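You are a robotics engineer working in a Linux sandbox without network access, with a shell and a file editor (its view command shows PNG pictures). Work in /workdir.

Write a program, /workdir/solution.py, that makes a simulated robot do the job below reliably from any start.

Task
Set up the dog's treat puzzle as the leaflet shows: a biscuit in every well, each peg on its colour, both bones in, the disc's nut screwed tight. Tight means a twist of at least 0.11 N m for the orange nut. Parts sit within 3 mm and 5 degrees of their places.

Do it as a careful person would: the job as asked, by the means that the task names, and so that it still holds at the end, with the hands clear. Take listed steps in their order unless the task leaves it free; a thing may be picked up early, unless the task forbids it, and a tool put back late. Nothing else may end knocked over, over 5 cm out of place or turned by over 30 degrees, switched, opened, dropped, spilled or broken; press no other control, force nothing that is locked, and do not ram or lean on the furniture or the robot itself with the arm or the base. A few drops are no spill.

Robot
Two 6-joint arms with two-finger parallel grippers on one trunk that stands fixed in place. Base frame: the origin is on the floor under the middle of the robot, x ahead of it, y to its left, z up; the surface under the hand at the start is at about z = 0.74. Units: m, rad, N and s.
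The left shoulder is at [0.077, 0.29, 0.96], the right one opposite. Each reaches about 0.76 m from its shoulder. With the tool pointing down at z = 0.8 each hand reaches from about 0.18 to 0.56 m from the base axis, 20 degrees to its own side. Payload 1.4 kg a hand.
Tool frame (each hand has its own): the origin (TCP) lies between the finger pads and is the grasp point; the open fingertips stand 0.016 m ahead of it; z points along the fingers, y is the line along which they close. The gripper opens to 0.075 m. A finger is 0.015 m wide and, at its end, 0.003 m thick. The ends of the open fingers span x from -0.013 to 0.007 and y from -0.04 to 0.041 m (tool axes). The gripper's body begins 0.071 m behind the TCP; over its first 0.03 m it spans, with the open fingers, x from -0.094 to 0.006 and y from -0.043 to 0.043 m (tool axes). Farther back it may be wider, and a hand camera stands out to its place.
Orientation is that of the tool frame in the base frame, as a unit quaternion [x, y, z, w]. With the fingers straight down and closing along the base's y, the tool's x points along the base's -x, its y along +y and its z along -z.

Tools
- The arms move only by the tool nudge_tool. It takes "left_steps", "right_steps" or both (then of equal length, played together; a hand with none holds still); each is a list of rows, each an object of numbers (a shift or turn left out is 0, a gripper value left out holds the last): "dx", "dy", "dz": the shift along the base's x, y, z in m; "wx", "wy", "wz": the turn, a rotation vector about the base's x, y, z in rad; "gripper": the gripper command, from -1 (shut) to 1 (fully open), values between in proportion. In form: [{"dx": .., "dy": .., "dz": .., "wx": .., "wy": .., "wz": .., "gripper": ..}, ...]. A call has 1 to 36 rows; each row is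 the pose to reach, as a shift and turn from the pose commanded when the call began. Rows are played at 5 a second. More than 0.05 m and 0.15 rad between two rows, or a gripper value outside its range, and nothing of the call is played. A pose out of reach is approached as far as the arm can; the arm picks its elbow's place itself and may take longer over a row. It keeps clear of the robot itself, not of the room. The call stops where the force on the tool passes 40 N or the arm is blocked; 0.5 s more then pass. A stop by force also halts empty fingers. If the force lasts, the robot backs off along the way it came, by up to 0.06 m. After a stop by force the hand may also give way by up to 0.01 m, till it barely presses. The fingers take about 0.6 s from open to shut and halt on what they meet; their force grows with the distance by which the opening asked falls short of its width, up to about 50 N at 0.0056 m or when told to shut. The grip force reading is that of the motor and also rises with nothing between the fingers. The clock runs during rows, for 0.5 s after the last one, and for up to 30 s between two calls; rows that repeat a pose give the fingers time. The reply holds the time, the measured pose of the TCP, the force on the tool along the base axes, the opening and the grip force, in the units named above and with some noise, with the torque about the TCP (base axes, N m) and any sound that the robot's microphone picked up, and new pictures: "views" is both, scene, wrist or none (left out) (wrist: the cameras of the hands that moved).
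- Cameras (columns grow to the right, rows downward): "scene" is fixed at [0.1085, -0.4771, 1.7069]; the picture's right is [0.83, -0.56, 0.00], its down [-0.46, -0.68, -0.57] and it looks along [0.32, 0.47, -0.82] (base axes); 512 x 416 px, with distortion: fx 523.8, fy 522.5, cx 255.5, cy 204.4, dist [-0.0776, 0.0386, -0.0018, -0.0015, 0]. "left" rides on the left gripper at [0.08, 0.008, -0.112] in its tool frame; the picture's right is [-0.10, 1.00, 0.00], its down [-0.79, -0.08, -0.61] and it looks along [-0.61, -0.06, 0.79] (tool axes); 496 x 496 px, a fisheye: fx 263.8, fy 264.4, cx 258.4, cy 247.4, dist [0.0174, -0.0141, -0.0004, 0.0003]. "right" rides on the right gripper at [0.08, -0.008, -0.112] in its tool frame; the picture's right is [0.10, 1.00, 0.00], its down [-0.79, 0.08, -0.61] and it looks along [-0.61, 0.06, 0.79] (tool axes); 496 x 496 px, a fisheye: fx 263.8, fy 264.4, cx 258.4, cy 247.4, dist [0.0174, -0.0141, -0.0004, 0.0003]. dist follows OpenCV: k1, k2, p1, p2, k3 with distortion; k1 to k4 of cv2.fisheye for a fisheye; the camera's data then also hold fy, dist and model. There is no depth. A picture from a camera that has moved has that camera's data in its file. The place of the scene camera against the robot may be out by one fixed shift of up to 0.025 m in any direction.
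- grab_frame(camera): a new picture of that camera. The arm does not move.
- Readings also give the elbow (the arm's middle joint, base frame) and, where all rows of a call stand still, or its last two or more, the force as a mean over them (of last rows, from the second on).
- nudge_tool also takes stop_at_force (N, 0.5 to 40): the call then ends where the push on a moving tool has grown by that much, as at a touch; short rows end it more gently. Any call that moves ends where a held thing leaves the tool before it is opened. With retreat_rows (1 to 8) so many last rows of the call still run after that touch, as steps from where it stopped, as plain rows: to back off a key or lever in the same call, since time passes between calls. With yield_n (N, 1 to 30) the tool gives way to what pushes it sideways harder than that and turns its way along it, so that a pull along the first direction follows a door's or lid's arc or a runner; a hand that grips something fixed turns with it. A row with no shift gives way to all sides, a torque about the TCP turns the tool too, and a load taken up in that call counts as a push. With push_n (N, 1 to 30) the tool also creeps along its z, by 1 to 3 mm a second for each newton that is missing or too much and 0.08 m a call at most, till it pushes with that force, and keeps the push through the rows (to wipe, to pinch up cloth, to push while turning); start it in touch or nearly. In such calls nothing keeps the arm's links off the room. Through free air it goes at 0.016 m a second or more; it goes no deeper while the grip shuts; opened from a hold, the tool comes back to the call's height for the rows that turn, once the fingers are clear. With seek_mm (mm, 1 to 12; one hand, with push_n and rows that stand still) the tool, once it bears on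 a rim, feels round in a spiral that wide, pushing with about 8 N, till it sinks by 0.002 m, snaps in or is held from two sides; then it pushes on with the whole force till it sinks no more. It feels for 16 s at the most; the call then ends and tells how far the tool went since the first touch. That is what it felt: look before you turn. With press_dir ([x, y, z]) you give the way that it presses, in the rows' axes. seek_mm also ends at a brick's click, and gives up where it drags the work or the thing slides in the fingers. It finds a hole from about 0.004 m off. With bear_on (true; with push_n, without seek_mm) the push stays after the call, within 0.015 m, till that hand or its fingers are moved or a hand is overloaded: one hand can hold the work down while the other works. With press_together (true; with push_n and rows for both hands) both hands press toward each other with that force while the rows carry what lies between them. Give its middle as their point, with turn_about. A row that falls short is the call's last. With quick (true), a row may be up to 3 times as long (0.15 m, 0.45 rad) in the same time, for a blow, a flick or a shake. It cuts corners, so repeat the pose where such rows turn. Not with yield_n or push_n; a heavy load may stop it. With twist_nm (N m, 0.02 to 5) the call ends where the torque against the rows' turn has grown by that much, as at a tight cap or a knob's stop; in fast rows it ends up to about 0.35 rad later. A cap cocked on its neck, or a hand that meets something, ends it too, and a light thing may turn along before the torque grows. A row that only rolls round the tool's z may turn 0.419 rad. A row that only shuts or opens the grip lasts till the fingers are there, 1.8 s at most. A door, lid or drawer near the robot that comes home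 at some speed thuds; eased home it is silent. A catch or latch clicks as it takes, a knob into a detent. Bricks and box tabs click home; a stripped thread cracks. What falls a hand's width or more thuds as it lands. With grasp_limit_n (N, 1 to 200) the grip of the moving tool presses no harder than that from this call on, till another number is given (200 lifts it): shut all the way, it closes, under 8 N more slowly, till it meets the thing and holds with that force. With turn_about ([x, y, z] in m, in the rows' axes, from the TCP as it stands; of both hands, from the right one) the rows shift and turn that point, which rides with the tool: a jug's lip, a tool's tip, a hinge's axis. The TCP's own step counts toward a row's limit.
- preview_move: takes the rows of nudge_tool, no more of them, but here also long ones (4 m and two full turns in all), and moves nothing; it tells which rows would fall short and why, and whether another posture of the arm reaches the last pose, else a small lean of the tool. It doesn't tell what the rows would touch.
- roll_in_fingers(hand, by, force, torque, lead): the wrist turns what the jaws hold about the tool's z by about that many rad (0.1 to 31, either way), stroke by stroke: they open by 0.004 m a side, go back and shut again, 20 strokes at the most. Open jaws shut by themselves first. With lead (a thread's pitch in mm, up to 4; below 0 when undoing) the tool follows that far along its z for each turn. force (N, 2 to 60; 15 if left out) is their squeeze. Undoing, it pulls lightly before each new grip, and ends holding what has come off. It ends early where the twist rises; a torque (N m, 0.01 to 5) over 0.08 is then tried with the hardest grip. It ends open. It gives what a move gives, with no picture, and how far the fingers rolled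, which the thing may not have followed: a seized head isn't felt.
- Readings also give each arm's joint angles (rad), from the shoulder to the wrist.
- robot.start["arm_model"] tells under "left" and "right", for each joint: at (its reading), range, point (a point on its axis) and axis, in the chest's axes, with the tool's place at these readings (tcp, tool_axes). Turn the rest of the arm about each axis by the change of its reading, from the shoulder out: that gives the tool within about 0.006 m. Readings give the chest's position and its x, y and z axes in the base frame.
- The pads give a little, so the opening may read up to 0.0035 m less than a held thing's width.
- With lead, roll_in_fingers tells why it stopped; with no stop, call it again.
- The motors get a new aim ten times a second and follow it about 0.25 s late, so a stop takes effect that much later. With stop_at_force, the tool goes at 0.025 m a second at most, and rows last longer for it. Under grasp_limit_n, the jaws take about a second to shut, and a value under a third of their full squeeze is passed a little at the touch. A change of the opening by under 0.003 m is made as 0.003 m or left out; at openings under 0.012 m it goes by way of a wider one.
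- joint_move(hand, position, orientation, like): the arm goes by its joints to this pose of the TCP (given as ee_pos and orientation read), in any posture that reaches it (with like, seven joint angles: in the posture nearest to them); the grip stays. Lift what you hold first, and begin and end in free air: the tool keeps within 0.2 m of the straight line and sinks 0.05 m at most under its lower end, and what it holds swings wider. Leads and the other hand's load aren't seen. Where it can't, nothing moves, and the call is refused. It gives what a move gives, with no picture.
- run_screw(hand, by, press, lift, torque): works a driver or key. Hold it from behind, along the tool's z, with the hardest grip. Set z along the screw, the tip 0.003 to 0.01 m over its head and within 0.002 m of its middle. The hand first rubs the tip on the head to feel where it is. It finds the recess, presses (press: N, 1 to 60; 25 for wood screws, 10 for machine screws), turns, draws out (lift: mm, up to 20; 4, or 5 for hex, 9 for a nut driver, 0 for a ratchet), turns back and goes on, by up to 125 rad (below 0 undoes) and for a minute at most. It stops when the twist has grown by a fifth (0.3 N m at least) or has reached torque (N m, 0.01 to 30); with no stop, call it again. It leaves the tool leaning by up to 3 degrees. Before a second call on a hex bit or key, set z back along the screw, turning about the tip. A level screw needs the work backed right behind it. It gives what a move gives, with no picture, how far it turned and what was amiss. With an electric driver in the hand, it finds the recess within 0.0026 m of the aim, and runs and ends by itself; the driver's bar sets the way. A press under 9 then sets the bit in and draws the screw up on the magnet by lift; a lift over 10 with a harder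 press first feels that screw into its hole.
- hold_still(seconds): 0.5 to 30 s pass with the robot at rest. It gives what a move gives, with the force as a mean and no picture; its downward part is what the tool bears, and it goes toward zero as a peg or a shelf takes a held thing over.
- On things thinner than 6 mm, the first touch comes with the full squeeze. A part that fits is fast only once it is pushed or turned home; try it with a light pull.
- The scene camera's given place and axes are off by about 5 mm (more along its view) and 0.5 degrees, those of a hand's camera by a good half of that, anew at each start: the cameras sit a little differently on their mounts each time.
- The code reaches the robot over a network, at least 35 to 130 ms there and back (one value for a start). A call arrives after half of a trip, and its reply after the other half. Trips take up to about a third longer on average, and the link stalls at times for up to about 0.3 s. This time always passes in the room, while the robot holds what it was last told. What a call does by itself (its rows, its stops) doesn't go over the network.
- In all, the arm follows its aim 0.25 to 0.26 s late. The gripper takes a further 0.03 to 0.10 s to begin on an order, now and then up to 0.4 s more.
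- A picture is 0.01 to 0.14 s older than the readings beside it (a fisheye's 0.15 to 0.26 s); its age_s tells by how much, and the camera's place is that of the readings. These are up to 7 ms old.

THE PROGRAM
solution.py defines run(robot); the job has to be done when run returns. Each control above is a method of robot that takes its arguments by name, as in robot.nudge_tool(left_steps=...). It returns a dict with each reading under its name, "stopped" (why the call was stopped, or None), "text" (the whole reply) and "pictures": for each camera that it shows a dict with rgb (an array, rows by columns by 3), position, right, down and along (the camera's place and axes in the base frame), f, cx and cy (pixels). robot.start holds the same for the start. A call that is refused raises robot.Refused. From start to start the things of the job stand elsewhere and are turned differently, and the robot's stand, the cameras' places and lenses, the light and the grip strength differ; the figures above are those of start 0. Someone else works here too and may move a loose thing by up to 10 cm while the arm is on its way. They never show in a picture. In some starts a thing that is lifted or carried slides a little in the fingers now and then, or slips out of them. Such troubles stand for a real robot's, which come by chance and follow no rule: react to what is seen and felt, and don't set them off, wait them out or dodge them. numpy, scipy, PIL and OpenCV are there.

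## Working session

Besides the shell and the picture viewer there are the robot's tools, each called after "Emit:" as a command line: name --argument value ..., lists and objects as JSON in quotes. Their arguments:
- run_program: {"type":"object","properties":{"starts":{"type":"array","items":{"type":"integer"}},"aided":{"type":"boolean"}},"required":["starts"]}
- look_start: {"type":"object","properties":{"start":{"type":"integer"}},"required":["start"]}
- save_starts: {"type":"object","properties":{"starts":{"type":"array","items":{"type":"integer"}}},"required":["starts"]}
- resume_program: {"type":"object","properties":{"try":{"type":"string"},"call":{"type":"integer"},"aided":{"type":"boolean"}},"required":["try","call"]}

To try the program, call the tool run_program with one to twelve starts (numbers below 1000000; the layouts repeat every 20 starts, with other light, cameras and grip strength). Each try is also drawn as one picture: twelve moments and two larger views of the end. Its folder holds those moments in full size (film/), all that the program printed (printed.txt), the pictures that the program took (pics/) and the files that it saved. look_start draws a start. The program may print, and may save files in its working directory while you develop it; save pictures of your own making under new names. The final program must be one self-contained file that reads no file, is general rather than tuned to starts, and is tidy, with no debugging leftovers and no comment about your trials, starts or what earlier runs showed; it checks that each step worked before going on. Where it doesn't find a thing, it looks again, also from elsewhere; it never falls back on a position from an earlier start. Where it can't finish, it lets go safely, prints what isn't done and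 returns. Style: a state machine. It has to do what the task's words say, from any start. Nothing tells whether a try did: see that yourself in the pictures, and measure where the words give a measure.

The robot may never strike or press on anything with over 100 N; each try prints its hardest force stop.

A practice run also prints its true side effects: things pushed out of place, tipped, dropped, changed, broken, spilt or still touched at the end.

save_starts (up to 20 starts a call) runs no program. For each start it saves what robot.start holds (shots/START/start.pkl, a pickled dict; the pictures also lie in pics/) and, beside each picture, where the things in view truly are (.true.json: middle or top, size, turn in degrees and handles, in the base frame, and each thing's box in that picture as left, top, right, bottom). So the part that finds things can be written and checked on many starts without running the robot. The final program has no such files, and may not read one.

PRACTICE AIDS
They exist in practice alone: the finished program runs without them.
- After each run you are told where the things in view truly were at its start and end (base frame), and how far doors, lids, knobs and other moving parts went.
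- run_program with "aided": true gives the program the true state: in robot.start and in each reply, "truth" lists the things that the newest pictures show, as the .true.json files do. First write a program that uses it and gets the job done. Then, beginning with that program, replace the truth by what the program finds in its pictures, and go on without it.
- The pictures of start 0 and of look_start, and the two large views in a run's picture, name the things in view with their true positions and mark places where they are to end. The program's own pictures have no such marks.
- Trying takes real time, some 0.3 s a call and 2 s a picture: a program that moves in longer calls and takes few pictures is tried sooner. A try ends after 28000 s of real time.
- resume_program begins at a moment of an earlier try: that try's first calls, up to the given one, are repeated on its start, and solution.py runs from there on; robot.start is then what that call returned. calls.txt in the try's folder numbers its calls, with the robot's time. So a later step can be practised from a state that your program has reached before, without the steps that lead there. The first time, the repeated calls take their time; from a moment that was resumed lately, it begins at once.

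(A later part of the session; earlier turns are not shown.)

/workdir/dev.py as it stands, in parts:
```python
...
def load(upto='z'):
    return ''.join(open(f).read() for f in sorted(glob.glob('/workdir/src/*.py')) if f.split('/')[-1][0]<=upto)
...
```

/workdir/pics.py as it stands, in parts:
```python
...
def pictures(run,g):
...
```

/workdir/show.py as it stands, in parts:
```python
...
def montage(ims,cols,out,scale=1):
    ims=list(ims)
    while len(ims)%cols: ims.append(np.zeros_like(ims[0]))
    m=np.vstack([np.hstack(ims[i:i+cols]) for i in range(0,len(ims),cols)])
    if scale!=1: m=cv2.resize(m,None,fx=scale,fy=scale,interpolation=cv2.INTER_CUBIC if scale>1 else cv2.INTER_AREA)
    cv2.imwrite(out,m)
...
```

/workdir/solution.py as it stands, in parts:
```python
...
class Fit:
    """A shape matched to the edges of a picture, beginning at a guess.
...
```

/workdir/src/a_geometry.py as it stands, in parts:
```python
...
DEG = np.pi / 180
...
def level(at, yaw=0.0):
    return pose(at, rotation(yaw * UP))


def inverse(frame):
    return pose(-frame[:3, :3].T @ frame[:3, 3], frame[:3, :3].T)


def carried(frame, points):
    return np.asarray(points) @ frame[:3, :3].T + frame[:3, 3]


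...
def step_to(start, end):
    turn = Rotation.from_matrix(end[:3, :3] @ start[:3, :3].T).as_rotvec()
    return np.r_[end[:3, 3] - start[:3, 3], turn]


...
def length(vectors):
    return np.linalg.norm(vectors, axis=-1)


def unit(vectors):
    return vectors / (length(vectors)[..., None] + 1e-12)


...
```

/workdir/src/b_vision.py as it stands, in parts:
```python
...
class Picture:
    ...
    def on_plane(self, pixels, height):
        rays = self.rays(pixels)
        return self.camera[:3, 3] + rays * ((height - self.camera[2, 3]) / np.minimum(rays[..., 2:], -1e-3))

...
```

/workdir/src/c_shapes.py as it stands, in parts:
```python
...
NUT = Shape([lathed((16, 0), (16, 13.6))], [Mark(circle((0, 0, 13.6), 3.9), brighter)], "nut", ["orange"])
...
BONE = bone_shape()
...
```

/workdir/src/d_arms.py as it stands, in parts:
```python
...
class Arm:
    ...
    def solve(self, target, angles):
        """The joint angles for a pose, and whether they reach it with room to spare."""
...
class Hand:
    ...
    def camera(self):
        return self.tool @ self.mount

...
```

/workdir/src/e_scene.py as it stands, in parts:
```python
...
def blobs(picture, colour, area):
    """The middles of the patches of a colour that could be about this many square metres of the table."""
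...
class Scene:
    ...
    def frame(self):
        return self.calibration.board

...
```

```bash
cd /workdir && cat src/e_scene.py x1.py mk.sh hook.py
```

```text
# ---------------------------------------------------------------- what is where

TABLE_HEIGHT = 0.74
CELL = 4 * MM

# The parts, each with a colour that gives it away and the area of that colour in square mm.
SOUGHT = [(DISC, "green", 14000), *[(peg, colour, 1900) for colour, peg in PEGS.items()], (BONE, "cream", 3600),
          (NUT, "orange", 900), (BISCUIT, "marrow", 95), (BISCUIT, "crust", 350)]


def board_template(yaw):
    """The bare base as it looks from above."""
    steps = (np.arange(97) - 48) * CELL / MM
    points = np.stack(np.meshgrid(steps, steps, indexing="ij"), -1) @ rotation(yaw * UP)[:2, :2]
    image = np.full((97, 97, 3), (80, 55, 40), np.float32)
    image[np.all(abs(points) < BOARD_HALF, -1)] = WOOD
    for colour, socket in SOCKETS.items():
        redness, yellowness = COLOURS[colour][:2]
        image[length(points - socket) < 31] = 80 * np.exp([redness, 0, -yellowness])
    for well in WELLS:
        image[length(points - well) < WELL_RADIUS + 2] = (45, 30, 18)
    return image


def board_guesses(picture, height):
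    """The likeliest poses of the base, by matching its look against the picture laid flat."""
    def features(rgb):
        return np.dstack([brighter(rgb), 0.8 * tint_of(rgb)]).astype(np.float32)

    xs, ys = np.arange(0.1, 0.95, CELL), np.arange(-0.6, 0.7, CELL)
    points = carried(inverse(picture.camera), np.stack(np.meshgrid(xs, ys, [height], indexing="ij"), -1)[:, :, 0])
    visible = picture.shows(points.reshape(-1, 3)).reshape(points.shape[:2])
    flat = features(picture.colours(picture.pixels(points))) * visible[..., None]
    around = cv2.GaussianBlur(flat, (0, 0), 8) / (cv2.GaussianBlur(1.0 * visible, (0, 0), 8)[..., None] + 1e-6)
    flat = ((flat - around) * visible[..., None]).astype(np.float32)
    found = []
    for yaw in np.arange(-180, 180, 4) * DEG:
        template = features(board_template(yaw))
        template -= cv2.GaussianBlur(template, (0, 0), 8)
        scores = cv2.GaussianBlur(cv2.matchTemplate(flat, template, cv2.TM_CCORR), (0, 0), 1)
        _, score, _, (column, row) = cv2.minMaxLoc(scores)
        found.append((-score, xs[row + 48], ys[column + 48], yaw))
    return [level((x, y, height), yaw) for _, x, y, yaw in sorted(found)[:5]]


def balance(picture, board):
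    """Gains that give the base's bare wood its usual colour."""
    spots = [(x, y, 0) for x in (-90, -80, 80, 90) for y in range(-70, 71, 10)]
    points = carried(inverse(picture.camera) @ board, np.array(spots) * MM)
    points = points[picture.shows(points)]
    if len(points) < 10:
        return np.ones(3)
    return WOOD / np.median(picture.colours(picture.pixels(points)), 0)


def blobs(picture, colour, area):
    """The middles of the patches of a colour that could be about this many square metres of the table."""
    smooth = cv2.GaussianBlur(picture.rgb, (0, 0), 0.8)
    mask = (unlike(smooth, colour) < 1) & (smooth.mean(-1) > (70 if colour == "cream" else 20))
    mask = cv2.morphologyEx(mask.astype(np.uint8), cv2.MORPH_OPEN, np.ones((3, 3), np.uint8))
    _, _, stats, middles = cv2.connectedComponentsWithStats(mask)
    distances = length(picture.on_plane(middles, TABLE_HEIGHT) - picture.camera[:3, 3])
    sizes = stats[:, cv2.CC_STAT_AREA] * (distances / picture.focal[0]) ** 2 / area
    return middles[(sizes > 0.15) & (sizes < 3) & (distances < 0.45) & (np.arange(len(sizes)) > 0)]


class Thing:
    """A part, which lies about or rides on a hand or on the base."""

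    def __init__(self, shape, frame):
        self.shape, self.carrier, self.local = shape, None, frame

    @property
    def pose(self):
        return self.local if self.carrier is None else self.carrier.frame @ self.local

    @property
    def middle(self):
        return carried(self.pose, self.shape.middle)

    def put(self, frame, carrier):
        self.carrier, self.local = carrier, frame if carrier is None else inverse(carrier.frame) @ frame

    def covers(self, eye, points):
        frame = inverse(self.pose)
        eye, points = carried(frame, eye), carried(frame, points)
        near = length(np.cross(unit(points - eye), self.shape.middle - eye)) < self.shape.extent + 2 * MM
        if near.any():
            near[near] = np.any([solid.entry(eye, points[near], 1.5 * MM) < 1 for solid in self.shape.solids], 0)
        return near


class Scene:
    """What the cameras have found: the base, and the parts about it, on it and in the hands."""

    def __init__(self):
        self.calibration = Calibration()
        self.things = []

    @property
    def frame(self):
        return self.calibration.board

    @property
    def table(self):
        return self.frame[2, 3] - BOARD_THICK * MM

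    def place(self, x, y, z):
        """The pose of a place on the base, given in mm."""
        return self.frame @ pose(np.array([x, y, z]) * MM)

    def on_board(self, point, margin=0.0):
        return bool(np.all(abs(carried(inverse(self.frame), point)[:2]) < np.multiply(BOARD_HALF, MM) + margin))

    def loose(self, name=None):
        return [thing for thing in self.things if thing.carrier is None and name in (None, thing.shape.name)]

    def hidden(self, but=None, board=True):
        """A test for the points that the base and the things, but one, hide from an eye."""
        def covered(eye, points):
            frame = inverse(self.frame)
            found = board & BOARD.covers(carried(frame, eye), carried(frame, points))
            for thing in self.things:
                if thing is not but:
                    found |= thing.covers(eye, points)
            return found
        return covered

    # ---- the base

    def look(self, hand):
        """A new picture. If the base shows in it, that corrects the hand's calibration."""
        picture = hand.picture()
        spread = 3 * self.calibration.board_spread(hand) + ([2 * MM] * 3 + [0.5 * DEG] * 3)
        for reaches, slack in (((6, 4, 2), 1), ((20, 16, 12, 8, 5, 3, 2), 3)):
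            fit = Fit(picture, BOARD, self.frame, slack * spread, reaches, self.hidden(board=False))
            picture.board_fit = fit
            if fit.count > 60 and fit.share > 0.65:
                self.calibration.see_board(hand, fit)
                picture.camera = hand.camera
                break
        return picture

    def find_board(self, hand):
        picture = hand.picture()
        fits = [Fit(picture, BOARD, guess, [20 * MM] * 3 + [5 * DEG] * 3, (20, 14, 10, 6, 3, 2), self.hidden(board=False))
                for guess in board_guesses(picture, TABLE_HEIGHT + BOARD_THICK * MM)]
        fit = max(fits, key=lambda fit: fit.count * fit.share)
        if fit.count < 120 or fit.share < 0.75:
            return False
        self.calibration.restart_board(level(np.r_[fit.pose[:2, 3], TABLE_HEIGHT + BOARD_THICK * MM], yaw_of(fit.pose)))
        self.calibration.see_board(hand, fit)
        hand.gains = hand.gains * balance(picture, fit.pose)
        return True

    # ---- the parts

    def match(self, picture, shape, guess, spread, reaches, but=None):
        """The shape's fit near a guess, if its outline and colour bear it out."""
        fit = Fit(picture, shape, guess, spread, reaches, self.hidden(but))
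        if fit.count < 14 or fit.share < 0.65:
            return None
        inner = carried(inverse(picture.camera) @ fit.pose, 0.8 * fit.points + 0.2 * shape.middle)
        inner = inner[picture.shows(inner)]
        if not len(inner) or np.mean(unlike(picture.colours(picture.pixels(inner)), *shape.colours) < 1.6) < 0.6:
            return None
        return fit

    def in_view(self, picture, thing):
        points = carried(thing.pose, thing.shape.points[::5])
        clear = picture.shows(carried(inverse(picture.camera), points))
        clear &= ~self.hidden(thing)(picture.camera[:3, 3], points)
        return clear.mean() > 0.7 and length(thing.middle - picture.camera[:3, 3]) < 0.4

    def refit(self, picture, thing, shift=6 * MM, rise=2.5 * MM, lean=0.5 * DEG):
        """Measures a known thing anew. Returns whether it was there."""
        for reaches in ((4, 3, 2), (10, 7, 5, 3, 2)):
            spread = [shift, shift, rise, lean, lean, 10 * DEG if thing.shape.period else lean]
            fit = self.match(picture, thing.shape, thing.pose, spread, reaches, thing)
            thing.fit = fit
            if fit:
                thing.put(fit.pose, thing.carrier)
                return True
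        return False

    def take_stock(self, picture):
        """Brings the list of loose things up to date with a picture."""
        for thing in self.loose():
            if self.in_view(picture, thing) and not self.refit(picture, thing):
                self.things.remove(thing)
        for shape, colour, area in SOUGHT:
            for pixel in blobs(picture, colour, area * MM ** 2):
                thing = self.recognise(picture, shape, pixel, colour)
                if thing:
                    self.things.append(thing)

    def recognise(self, picture, shape, pixel, colour):
        """The new thing that a patch of colour belongs to, if any."""
        height = shape.height * (1 if colour == "marrow" else 0.6)
        foot = picture.on_plane(pixel, self.frame[2, 3] + height) - height * UP
        if not self.on_board(foot):
            foot = picture.on_plane(pixel, self.table + MAT_THICK * MM / 2 + height) - height * UP
        eye = picture.camera[:3, 3]
        if not picture.shows(carried(inverse(picture.camera), [foot + height * UP]))[0]:
            return None
        if self.hidden()(eye, foot[None] + height * UP)[0] or self.is_known(shape, foot):
            return None
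        spread = [15 * MM, 15 * MM, 4 * MM, 0.5 * DEG, 0.5 * DEG, 20 * DEG if shape.period else 0.5 * DEG]
        reach = np.clip(0.5 * shape.radius * picture.focal[0] / length(foot - eye), 4, 12)
        fits = [self.match(picture, shape, level(foot, yaw), spread, (reach, reach, max(reach / 2, 3), 2))
                for yaw in np.arange(0, shape.period or 1 * DEG, 20 * DEG)]
        fit = max(filter(None, fits), key=lambda fit: fit.count * fit.share, default=None)
        if fit and fit.share > 0.75 and not self.is_known(shape, fit.pose[:3, 3]):
            return Thing(shape, fit.pose)
        return None

    def is_known(self, shape, foot):
        return any(thing.shape.name == shape.name and length(thing.pose[:3, 3] - foot) < 1.2 * shape.radius
                   for thing in self.things)

def stance(hand, point, turn=0.0, tilt=0.0):
    point = np.array(point)
    for t in np.arange(tilt, 50*DEG, 2*DEG):
        p = pose(point, tool_axes(hand.heading_to(point)+turn, t))
        if hand.reaches(p): return p
    raise ValueError(point)

def see_fingers(sc, hand, picture):
    data = Picture.__new__(Picture); data.__dict__.update(picture.__dict__)
    data.camera, data.fingers = hand.mount, ()
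    fit = Fit(data, FingertipShape(finger_solids(hand.width)), np.eye(4), [3*MM]*3+[0.5*DEG]*3, (8,5,3,2))
    print('  fingers', round(fit.share,2), fit.count, step_to(np.eye(4), fit.pose)*1000)
    if fit.share > 0.6: sc.calibration.see_fingers(hand, fit)

def calibrate(sc, hand):
    s = 1 if hand.side == 'left' else -1
    hand.go(stance(hand, (0.42, 0.06 if s < 0 else 0.11, 0.95)))
    print(hand.side, 'found', sc.find_board(hand), hand.gains)
    b = sc.board[:3,3]
    for (dx,dy,dz),turn,tilt in [((-0.04,0.02,0.10),0,10),((-0.04,0.12,0.10),-45,0),((-0.02,-0.07,0.10),45,10),((-0.06,-0.05,0.17),10,0),((-0.13,0.06,0.08),0,20),((0.0,0.08,0.09),-20,0),((-0.02,-0.02,0.08),0,20)]:
        p = b + [dx, s*dy - (0.04 if s < 0 else 0), dz]
        hand.go(stance(hand, p, s*turn*DEG, tilt*DEG))
        before = sc.board; cam = hand.camera
        pic = sc.look(hand); f = pic.board_fit
        print('  view', round(f.share,2), f.count, 'innov', (step_to(before, f.pose)*1000).round(1), 'spread', (sc.calibration.board_spread(hand)*1000).round(1))
        if (dx,dy,dz) in ((-0.04,0.02,0.10),(-0.02,-0.02,0.08)): see_fingers(sc, hand, pic)
    print((hand.faults*1000).round(1).reshape(6,6))

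def park(hand):
    s = 1 if hand.side == 'left' else -1
    hand.go(stance(hand, (0.30, s*0.44, 0.96)))

def true_things(sc, name):
    B = level((0.53,0.085,0.778))
    out = []
    for t in ALL.values():
        if name in t['name']:
            c = np.array([*t['centre'][:2], t['foot_top_z'][0]])
            out.append((t['name'], sc.board @ inverse(B) @ level(c, t['yaw']*DEG)))
    return out

ALL = {}
def note(reply):
    for t in reply.get('truth', []) if isinstance(reply.get('truth'), list) else (reply.get('truth') or {}).get('things', []):
        ALL[t['name'], tuple(np.round(t['centre'],2))] = t

def run(robot):
    np.set_printoptions(precision=3, suppress=True, linewidth=200)
    note(robot.start)
    sc = Scene(); L = Hand(robot,'left',sc.calibration); R = Hand(robot,'right',sc.calibration)
    for hand, s in ((L,1),(R,-1)):
        calibrate(sc, hand)
        for az in ((-10,15,40) if s>0 else (35,10,-15)):
            hand.go(stance(hand, hand.shoulder*[1,1,0] + [0.42*np.cos(az*DEG), 0.42*np.sin(az*DEG), 0.92]))
            sc.look(hand); note(LAST)
        todo = [(PEGS[c], n, T) for c in PEGS for n,T in true_things(sc, c)] + [(DISC,n,T) for n,T in true_things(sc,'disc')] if s>0 else [(BISCUIT,n,T) for n,T in true_things(sc,'biscuit')[::2]] + [(BONE,n,T@level((0,0,0),np.pi/2)) for n,T in true_things(sc,'bone')]
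        for shape, n, T in todo:
            hand.go(stance(hand, T[:3,3] + [0,0,shape.height+0.04]))
            pic = sc.look(hand)
            f = Fit(pic, shape, T, [.01,.01,.01,.01,.01,.1], (10,6,3,2))
            print(n, round(f.share,2), f.count, (step_to(T, f.pose)*1000).round(1), 'board', pic.board_fit.count)
        if s<0:
            hand.go(stance(hand, (0.665,-0.29,0.80))); sc.look(hand)
        hand.go(stance(hand, hand.tool[:3,3]+[-0.05,0,0.06])); park(hand)
    print(sc.board)
#!/bin/bash
# mk.sh [experiment file]: builds solution.py with the logging hook
cd /workdir; cat src/*.py $1 hook.py > solution.py; python3 -c "exec(open('solution.py').read())"


# ---- development only: keeps the replies for replay
_run = run
def run(robot):
    import pickle, traceback
    log = []
    def strip(r):
        r = dict(r)
        if r.get('pictures'): r['pictures'] = {k: {a: b for a, b in v.items() if a != 'rgb'} for k, v in r['pictures'].items()}
        return r
    class Tap:
        start = robot.start
        Refused = robot.Refused
        def __getattr__(self, name):
            def call(**kw):
                try: r = getattr(robot, name)(**kw)
                except robot.Refused as e:
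                    log.append((name, kw, {'refused': str(e)})); raise
                log.append((name, kw, strip(r))); globals()['CALLS'] = len(log); globals()['LAST'] = r
                if r.get('truth'): globals()['TRUTH'] = r['truth']
                return r
            return call
    log.append(('start', {}, strip(robot.start)))
    try: _run(Tap())
    finally: pickle.dump(log, open('log.pkl', 'wb'))
```

```bash
cd /workdir && cat replay.py pics.py lg.py dev.py show.py t15.py shp.py; ls runs/008_start15 runs/008_start15/pics | head -80
```

```text
import pickle, glob, cv2
class End(BaseException): pass
class Replay:
    class Refused(Exception): pass
    def __init__(s,run,stop=None):
        s.log=pickle.load(open(f'/workdir/runs/{run}/log.pkl','rb')); s.i=0; s.stop=stop; s.env=None
        files={c:sorted(glob.glob(f'/workdir/runs/{run}/pics/*_{c}.png')) for c in('left','right','scene')}
        for n,kw,r in s.log:
            for c,v in (r.get('pictures') or {}).items(): v['file']=files[c].pop(0)
        s.start=s.get(0)
    def get(s,i):
        r=dict(s.log[i][2])
        if r.get('pictures'): r['pictures']={c:dict(v,rgb=cv2.imread(v['file'])[:,:,::-1].copy()) for c,v in r['pictures'].items()}
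        return r
    def __getattr__(s,name):
        def call(**kw):
            s.i+=1
            if s.i>=len(s.log) or (s.stop and s.i>s.stop): raise End('end')
            if s.log[s.i][0]!=name: raise End(f'diverged at {s.i}: {name} vs {s.log[s.i][0]}')
            if 'refused' in s.log[s.i][2]: raise s.Refused(s.log[s.i][2]['refused'])
            r=s.get(s.i)
            if s.env is not None:
                s.env['CALLS']=s.i+1; s.env['LAST']=r
                if r.get('truth'): s.env['TRUTH']=r['truth']
            return r
        return call
# replays a run's calibration and yields its pictures
from dev import *
from replay import *
def pictures(run,g):
    R=Replay(run); sc=g['Scene'](); H={s:g['Hand'](R,s,sc.calibration) for s in('left','right')}; n={'left':0,'right':0}
    while R.i+2<len(R.log):
        name,kw,_=R.log[R.i+1]
        if name=='nudge_tool':
            h=H['left' if 'left_steps' in kw else 'right']; h.read(R.nudge_tool()); continue
        n[h.side]+=1
        if n[h.side]==1: sc.find_board(h); continue
        pic=sc.look(h); yield sc,h,pic,R.i
import pickle,sys,numpy as np
np.set_printoptions(precision=3,suppress=True,linewidth=220)
log=pickle.load(open(f'/workdir/runs/{sys.argv[1]}/log.pkl','rb'))
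a,b=(int(sys.argv[2]),int(sys.argv[3])) if len(sys.argv)>3 else (0,len(log))
h='left'
for i,(n,kw,r) in enumerate(log):
    for k in kw:
        if k.endswith('_steps'): h=k[:-6]
    if kw.get('hand'): h=kw['hand']
    if not a<=i<b: continue
    if n=='grab_frame': print(i,'pic',kw['camera']); continue
    if 'refused' in r: print(i,n,r); continue
    rows=kw.get(h+'_steps') or [{}]
    e=rows[-1]; g=[x['gripper'] for x in rows if 'gripper' in x]
    print(i,f"{r['time']:.1f}",n[:5],h[0],len(rows),np.round([1000*e.get(k,0) for k in('dx','dy','dz')],1),'g'+str(np.round(g,2)) if g else '',{k:v for k,v in kw.items() if not k.endswith('_steps')} or '','pos',np.round(np.array(r[h+'_ee_pos'])*1000,1),'F',r.get(h+'_mean force',r[h+'_ft_force']),'Tz',r[h+'_torque'][2],'w',r[h+'_width'],r[h+'_grasp_force'],('q',r[h+'_joint angles']) if len(sys.argv)>4 else '',(r['stopped'] or '')[:90])
import glob, pickle, sys
import numpy as np
np.set_printoptions(precision=3,suppress=True,linewidth=200)
from show import *
def load(upto='z'):
    return ''.join(open(f).read() for f in sorted(glob.glob('/workdir/src/*.py')) if f.split('/')[-1][0]<=upto)
def drawfit(fit,scale=4,half=None,im=None):
    p=fit.picture; import cv2
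    X=fit.points@fit.pose[:3,:3].T+fit.pose[:3,3]; X=(X-p.camera[:3,3])@p.camera[:3,:3]; uv=p.pixels(X)
    c=(uv.min(0)+uv.max(0))/2
    if half is None: half=np.ptp(uv,axis=0).max()/2+10
    scale=180/half; M=np.array([[scale,0,180-c[0]*scale],[0,scale,180-c[1]*scale]])
    im=cv2.warpAffine((255*(np.clip(p.rgb[:,:,::-1],0,255)/255)**0.7).astype(np.uint8),M,(360,360),flags=cv2.INTER_CUBIC)
    for q,g in zip(uv@M[:,:2].T+M[:,2],fit.good): cv2.circle(im,tuple(np.round(q*8).astype(int)),10,(255,255,255) if g else (255,0,255),-1,cv2.LINE_AA,3)
    return im
import pickle, cv2, numpy as np, sys
def montage(ims,cols,out,scale=1):
    ims=list(ims)
    while len(ims)%cols: ims.append(np.zeros_like(ims[0]))
    m=np.vstack([np.hstack(ims[i:i+cols]) for i in range(0,len(ims),cols)])
    if scale!=1: m=cv2.resize(m,None,fx=scale,fy=scale,interpolation=cv2.INTER_CUBIC if scale>1 else cv2.INTER_AREA)
    cv2.imwrite(out,m)
def lab(im,t):
    im=im.copy(); cv2.putText(im,str(t),(5,22),0,0.7,(0,255,255),2); return im
from pics import *
exec(load('e'))
import json,time,collections
run=sys.argv[1]; st=run.split('start')[1]
T=json.load(open(f'shots/{st}/pics/000_scene.true.json'))['things']
for sc,h,p,i in pictures(run,globals()):
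    t=time.time(); sc.take_stock(p); W=level((0.53,0.085,0.778))@inverse(sc.frame); out=[]
    for th in sc.things:
        P=W@th.pose; d=min((length(P[:2,3]-x['centre'][:2]),x['name']) for x in T if th.shape.name in x['name'] or th.shape.name=='nut')
        if d[0]>0.005 and not(th.shape.name=='nut' and P[0,3]>0.64 and P[1,3]<-0.26): out.append((th.shape.name,P[:3,3].round(3).tolist()))
    print(i,h.side,round(p.board_fit.share,2),round(time.time()-t,1),dict(collections.Counter(x.shape.name for x in sc.things)),out)
for th in sc.things:
    if th.shape.period or th.shape is NUT: P=W@th.pose; print(th.shape.name,P[:3,3],yaw_of(P)/DEG)
from dev import *
exec(load('b'))
import json
from scipy.optimize import minimize
def pic(l):
    h=list(l['pictures'])[0]; d=l['pictures'][h]; p=Picture(d,pose(d['position'],squared([d['right'],d['down'],d['along']])))
    T=pose(l[h+'_ee_pos'],Rotation.from_quat(l[h+'_orientation']).as_matrix()); C=inverse(T)@p.camera
    p.fingers=[(C,Solid(np.array([[x,s*y,z] for x,y,z in [(10,33,20),(-14,33,20),(10,45,20),(-14,45,20),(10,33,-70),(-70,33,-70),(10,85,-60),(-70,85,-60)]])*MM)) for s in(1,-1)]
    return p
def peg(g,c='red'):
    r0,z1,z2,r2,z3,r3,z4,r4,z5,r5=g
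    return Shape([lathed((r0,0),(23.5,z1),(23.5,z2),(r2,z3),(r3,z4)),lathed((r3,z4),(r4,z5),(r4,40.5),(r5,42))],[],c)
def nut(g):
    return Shape([lathed((16,0),(16,g[0]))],[Mark(circle((0,0,g[0]),g[1]),brighter)],'orange')
def bisc(g):
    return Shape([lathed((10,0),(10,g[1]))],[Mark(circle((0,0,g[1]),g[0]),less_red)],'crust')
def disc(g):
    t,r0,r1,a,rh,hole,H=g; A=np.linspace(-a,a,12)*DEG; u=np.stack([np.cos(A),np.sin(A),0*A],-1)
    return Shape([lathed((70,0),(70,t)),lathed((rh,t),(rh,H))],[Mark(np.vstack([r1*u,r0*u[::-1]])+t*UP,entering('green'),wall=t),Mark(circle((0,0,H),hole),brighter),Mark(circle((0,0,H),rh),darker)],'green')
def bone(g):
    t,w,kx,ky,kr=g
    return Shape([extruded(rectangle((0,0,0),23,39),t),extruded(rectangle((0,0,t),w,ky),24-t)]+[lathed((kr,t),(kr,24),middle=(sx*kx,sy*ky)) for sx in(1,-1) for sy in(1,-1)],[],'cream')
models={'peg':(peg,[22.5,1,6,21.5,14,15,27,16,34,14.5]),'nut':(nut,[14,3.6]),'biscuit':(bisc,[5.7,18]),'disc':(disc,[4,26,61,24,15,4.3,26]),'bone':(bone,[4,8,6,25,7.5])}
views=[]
for run,s,ids in (('002_start0',0,[9,10,11,12,16,17,18,19]),('004_start2',2,[1,2,3,4,5,6,15,16,17,18]),('004_start5',5,[1,2,4,5,6,15,16,17,18])):
    L=pickle.load(open(f'runs/{run}/log.pkl','rb')); T=json.load(open(f'shots/{s}/pics/000_scene.true.json'))['things']
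    b=[t for t in T if t['name']=='bone lid']; c=np.array(b[1]['centre']); T.append(dict(name='orange nut',centre=c+0.85*(c-b[0]['centre']),yaw=0))
    for i in ids: views.append((f'{s}/{i}',pic(L[i]),T))
if __name__=='__main__':
  ims=[]
  for name,(mk,g) in models.items():
    F=[]
    for vn,p,T in views:
        for t in T:
            if name not in t['name'] or (name=='peg' and 'blue' in t['name'] and vn in('5/4','5/5')): continue
            at=np.r_[t['centre'][:2],0.748]; X=carried(inverse(p.camera),at[None])
            if length(X)>(0.17 if name=='biscuit' else 0.24) or length(p.pixels(X)-p.centre)>200: continue
            m=(lambda g,c=t['name'].split()[0]:peg(g,c)) if name=='peg' else mk
            best=max((Fit(p,m(g),level(at+[dx,dy,0],t['yaw']*DEG),[.02,.02,.006,.04,.04,.1],(12,8,5,3,2)) for dx in(-.008,0,.008) for dy in(-.008,0,.008)),key=lambda f:f.count*f.share)
            if best.share>0.55 and best.count>40: F.append((vn,m,best))
    print(name,len(F))
    g=np.array(g,float)
    for it in range(4):
        H=np.eye(len(g))/2.0**2; b=np.zeros(len(g))
        for k,(vn,m,f) in enumerate(F):
            f=Fit(f.picture,m(g),f.pose,[.02,.02,.006,.02,.02,.1],(2,2)); F[k]=(vn,m,f)
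            P,N,Tg,S=f.measure(2); r,J=f.misses(P,N,Tg); px=f.picture.pixels(carried(inverse(f.picture.camera)@f.pose,P)); D=[]
            for j in range(len(g)):
                f.shape=m(g+0.3*np.eye(len(g))[j]); P2,N2,_,_=f.measure(2); px2=f.picture.pixels(carried(inverse(f.picture.camera)@f.pose,P2))
                d=length(px[:,None]-px2[None]); n=d.argmin(1); D.append(np.where((d.min(1)<2)&(np.sum(N*N2[n],1)>0.95),np.sum((px2[n]-px)*unit(N+N2[n]),1),0)/0.3)
            f.shape=m(g); D=np.array(D).T; w=S/0.5**2/(1+(r/0.5)**2)
            A=J.T*w@J+np.diag(1/np.array([.02,.02,.006,.02,.02,.1,.15])**2); B=J.T*w@D; K=np.linalg.solve(A,B)
            H+=D.T*w@D-B.T@K; b+=D.T*w@r
        g=g-np.linalg.solve(H,b); print(g,np.sqrt(np.diag(np.linalg.inv(H))))
    print([(vn,round(f.share,2),round(float(f.swell),2)) for vn,m,f in F][:12])
    F.sort(key=lambda x:-x[2].count); ims+=[lab(drawfit(f),vn) for vn,m,f in F[:3]]
  montage(ims,5,'tmp/a.png',0.9)
runs/008_start15:
calls.txt
film
film.png
log.pkl
pics
printed.txt
solution.py

runs/008_start15/pics:
000_left.json
000_left.png
000_right.json
000_right.png
000_scene.json
000_scene.png
003_left.json
003_left.png
007_left.json
007_left.png
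010_left.json
010_left.png
014_left.json
014_left.png
017_left.json
017_left.png
021_left.json
021_left.png
025_left.json
025_left.png
028_left.json
028_left.png
032_left.json
032_left.png
035_left.json
035_left.png
039_left.json
039_left.png
043_left.json
043_left.png
046_left.json
046_left.png
050_left.json
050_left.png
054_left.json
054_left.png
060_right.json
060_right.png
064_right.json
064_right.png
067_right.json
067_right.png
071_right.json
071_right.png
074_right.json
074_right.png
078_right.json
078_right.png
082_right.json
082_right.png
085_right.json
085_right.png
089_right.json
089_right.png
092_right.json
092_right.png
096_right.json
096_right.png
099_right.json
099_right.png
103_right.json
103_right.png
106_right.json
106_right.png
110_right.json
110_right.png
113_right.json
113_right.png
117_right.json
117_right.png
```

View /workdir/start0/pics/000_scene.png

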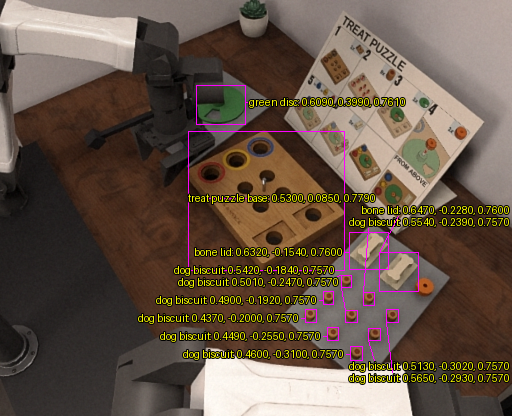

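```bash
cd /workdir && cat > t16.py <<'EOF'
from pics import *
exec(load('e'))
ims=[]
for run in ('008_start15','009_start15'):
  for sc,h,p,i in pictures(run,globals()):
    if h.side!='right': continue
    for px in blobs(p,'orange',900e-6):
        foot=p.on_plane(px,sc.table+0.008+0.008)
        d=length(foot-p.camera[:3,3])
        if foot[0]>0.6 and foot[0]<0.72 and foot[1]<-0.24 and d<0.3:
            half=0.035*264/d; s=180/half; M=np.array([[s,0,180-px[0]*s],[0,s,180-px[1]*s]])
            im=cv2.warpAffine((255*(np.clip(p.rgb[:,:,::-1],0,255)/255)**0.7).astype(np.uint8),M,(360,360),flags=cv2.INTER_CUBIC)
            ims.append((d,lab(im[::-1,::-1],f'{i} {d:.2f} el{np.degrees(np.arcsin((p.camera[2,3]-foot[2])/d)):.0f}')))
ims.sort(key=lambda x:x[0]); print(len(ims))
montage([x[1] for x in ims[:6]],3,'tmp/a.png')
EOF
python3 t16.py
```

```text
6
```

View /workdir/tmp/a.png

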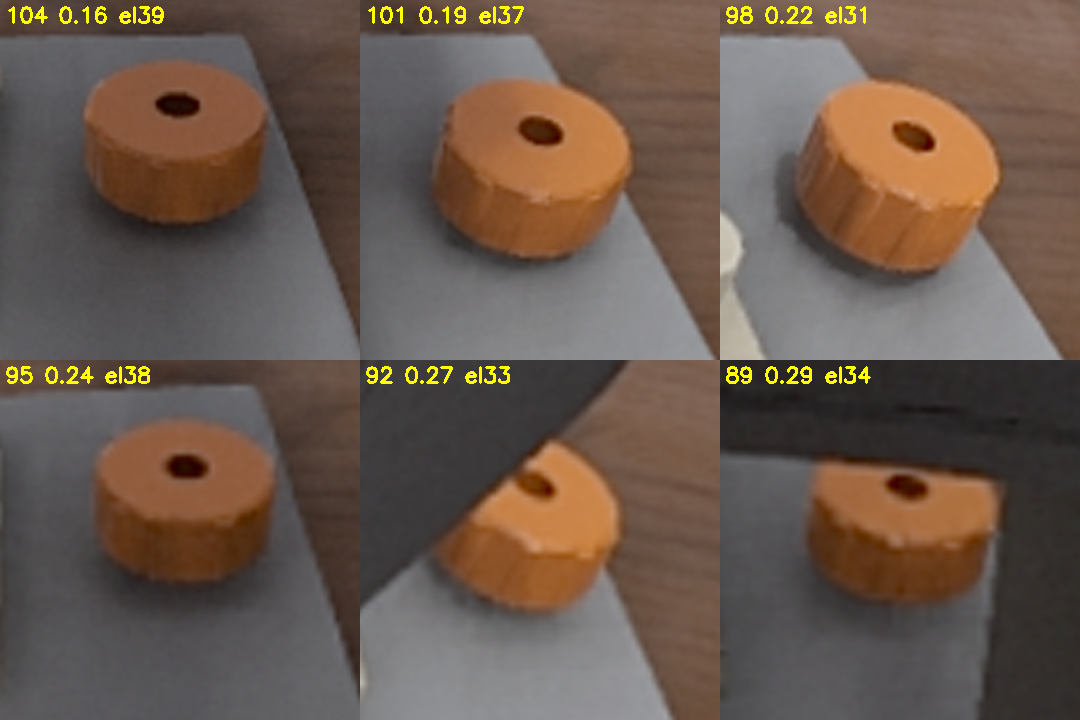

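```bash
cd /workdir && cat > t16.py <<'EOF'
from pics import *
exec(load('e'))
import json
from scipy.optimize import least_squares
for run in ('008_start15','009_start15','008_start5'):
  st=run.split('start')[1]
  T=json.load(open(f'shots/{st}/pics/000_scene.true.json'))['things']
  obs=[]
  try:
   for sc,h,p,i in pictures(run,globals()):
    if h.side!='right': continue
    B=sc.frame@inverse(level((0.53,0.085,0.778)))
    for px in blobs(p,'orange',900e-6):
        foot=p.on_plane(px,sc.table+0.008+0.008)
        d=length(foot-p.camera[:3,3])
        if foot[0]>0.6 and foot[0]<0.72 and foot[1]<-0.24 and d<0.26:
            f=Fit(p,NUT,level(foot-[0,0,0.007]),[.03,.03,.03,.01,.01,.01],(12,8,5,3,2))
            # neighbours
            sh=[]
            for t in T:
                if 'bone' in t['name']:
                    G=B@level([*t['centre'][:2],0.748],t['yaw']*DEG+np.pi/2)
                    fb=Fit(p,BONE,G,[.01,.01,.01,.01,.01,.1],(10,6,3,2))
                    if fb.share>0.7: sh.append(step_to(G,fb.pose)[:3])
            top=carried(f.pose,[0,0,0.0136]); e=p.camera[:3,3]
            print(run,i,round(f.share,2),'top',(carried(inverse(B),top)*1000).round(1),'eye',(carried(inverse(B),e)*1000).round(),'bones off',(np.array(sh)*1000).round(1).tolist())
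            obs.append((e,unit(top-e),length(top-e)))
  except End: pass
  if len(obs)>1:
    A=sum(np.eye(3)-np.outer(u,u) for e,u,_ in obs); b=sum((np.eye(3)-np.outer(u,u))@e for e,u,_ in obs)
    X=np.linalg.solve(A,b); print('tri',carried(inverse(B),X)*1000,[length(X-e)/l for e,u,l in obs])
EOF
python3 t16.py; ls start0 start0/pics; python3 -c "
import json; T=json.load(open('shots/0/pics/000_scene.true.json')); print(T.keys()); [print(t) for t in T['things'] if 'biscuit' not in t['name']]"
```

```text
008_start15 95 1.0 top [ 656.6 -283.6  775.7] eye [ 473. -298.  901.] bones off [[6.0, 2.4, -2.7]]
008_start15 98 0.95 top [ 657.5 -279.4  774.4] eye [ 513. -193.  867.] bones off [[1.2, -0.2, 0.2], [2.8, -1.1, -0.4]]
008_start15 101 0.97 top [ 659.3 -281.4  773.5] eye [ 527. -243.  870.] bones off [[1.6, 1.8, -0.5], [2.3, 0.9, -0.3]]
008_start15 104 0.9 top [ 658.9 -283.9  773.9] eye [ 535. -295.  856.] bones off [[1.4, 2.3, 0.2], [3.6, 2.4, -1.0]]
tri [ 664.029 -283.103  770.245] [np.float64(1.042012649331403), np.float64(1.044966476445561), np.float64(1.0356492229165186), np.float64(1.0422916010635495)]
start0:
pics

start0/pics:
000_left.json
000_left.png
000_right.json
000_right.png
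000_scene.json
000_scene.png
dict_keys(['time_s', 'things'])
{'name': 'treat puzzle base', 'centre': [0.53, 0.085, 0.779], 'size': [0.3, 0.22, 0.078], 'yaw': -90.0, 'tilt': 0, 'foot_top_z': [0.74, 0.818], 'box': [188, 131, 344, 270]}
{'name': 'red peg', 'centre': [0.462, 0.368, 0.769], 'size': [0.047, 0.047, 0.042], 'yaw': -168.0, 'tilt': 0, 'foot_top_z': [0.748, 0.79]}
{'name': 'yellow peg', 'centre': [0.449, 0.433, 0.769], 'size': [0.047, 0.047, 0.042], 'yaw': -168.0, 'tilt': 0, 'foot_top_z': [0.748, 0.79]}
{'name': 'blue peg', 'centre': [0.476, 0.303, 0.769], 'size': [0.047, 0.047, 0.042], 'yaw': -168.0, 'tilt': 0, 'foot_top_z': [0.748, 0.79]}
{'name': 'bone lid', 'centre': [0.632, -0.154, 0.76], 'size': [0.046, 0.078, 0.024], 'yaw': -78.0, 'tilt': 0, 'foot_top_z': [0.748, 0.772], 'box': [349, 232, 388, 269]}
{'name': 'bone lid', 'centre': [0.647, -0.228, 0.76], 'size': [0.046, 0.078, 0.024], 'yaw': -78.0, 'tilt': 0, 'foot_top_z': [0.748, 0.772], 'box': [379, 252, 418, 291]}
{'name': 'green disc', 'centre': [0.609, 0.399, 0.761], 'size': [0.14, 0.14, 0.026], 'yaw': -138.0, 'tilt': 0, 'foot_top_z': [0.748, 0.774], 'box': [196, 85, 245, 124]}
```

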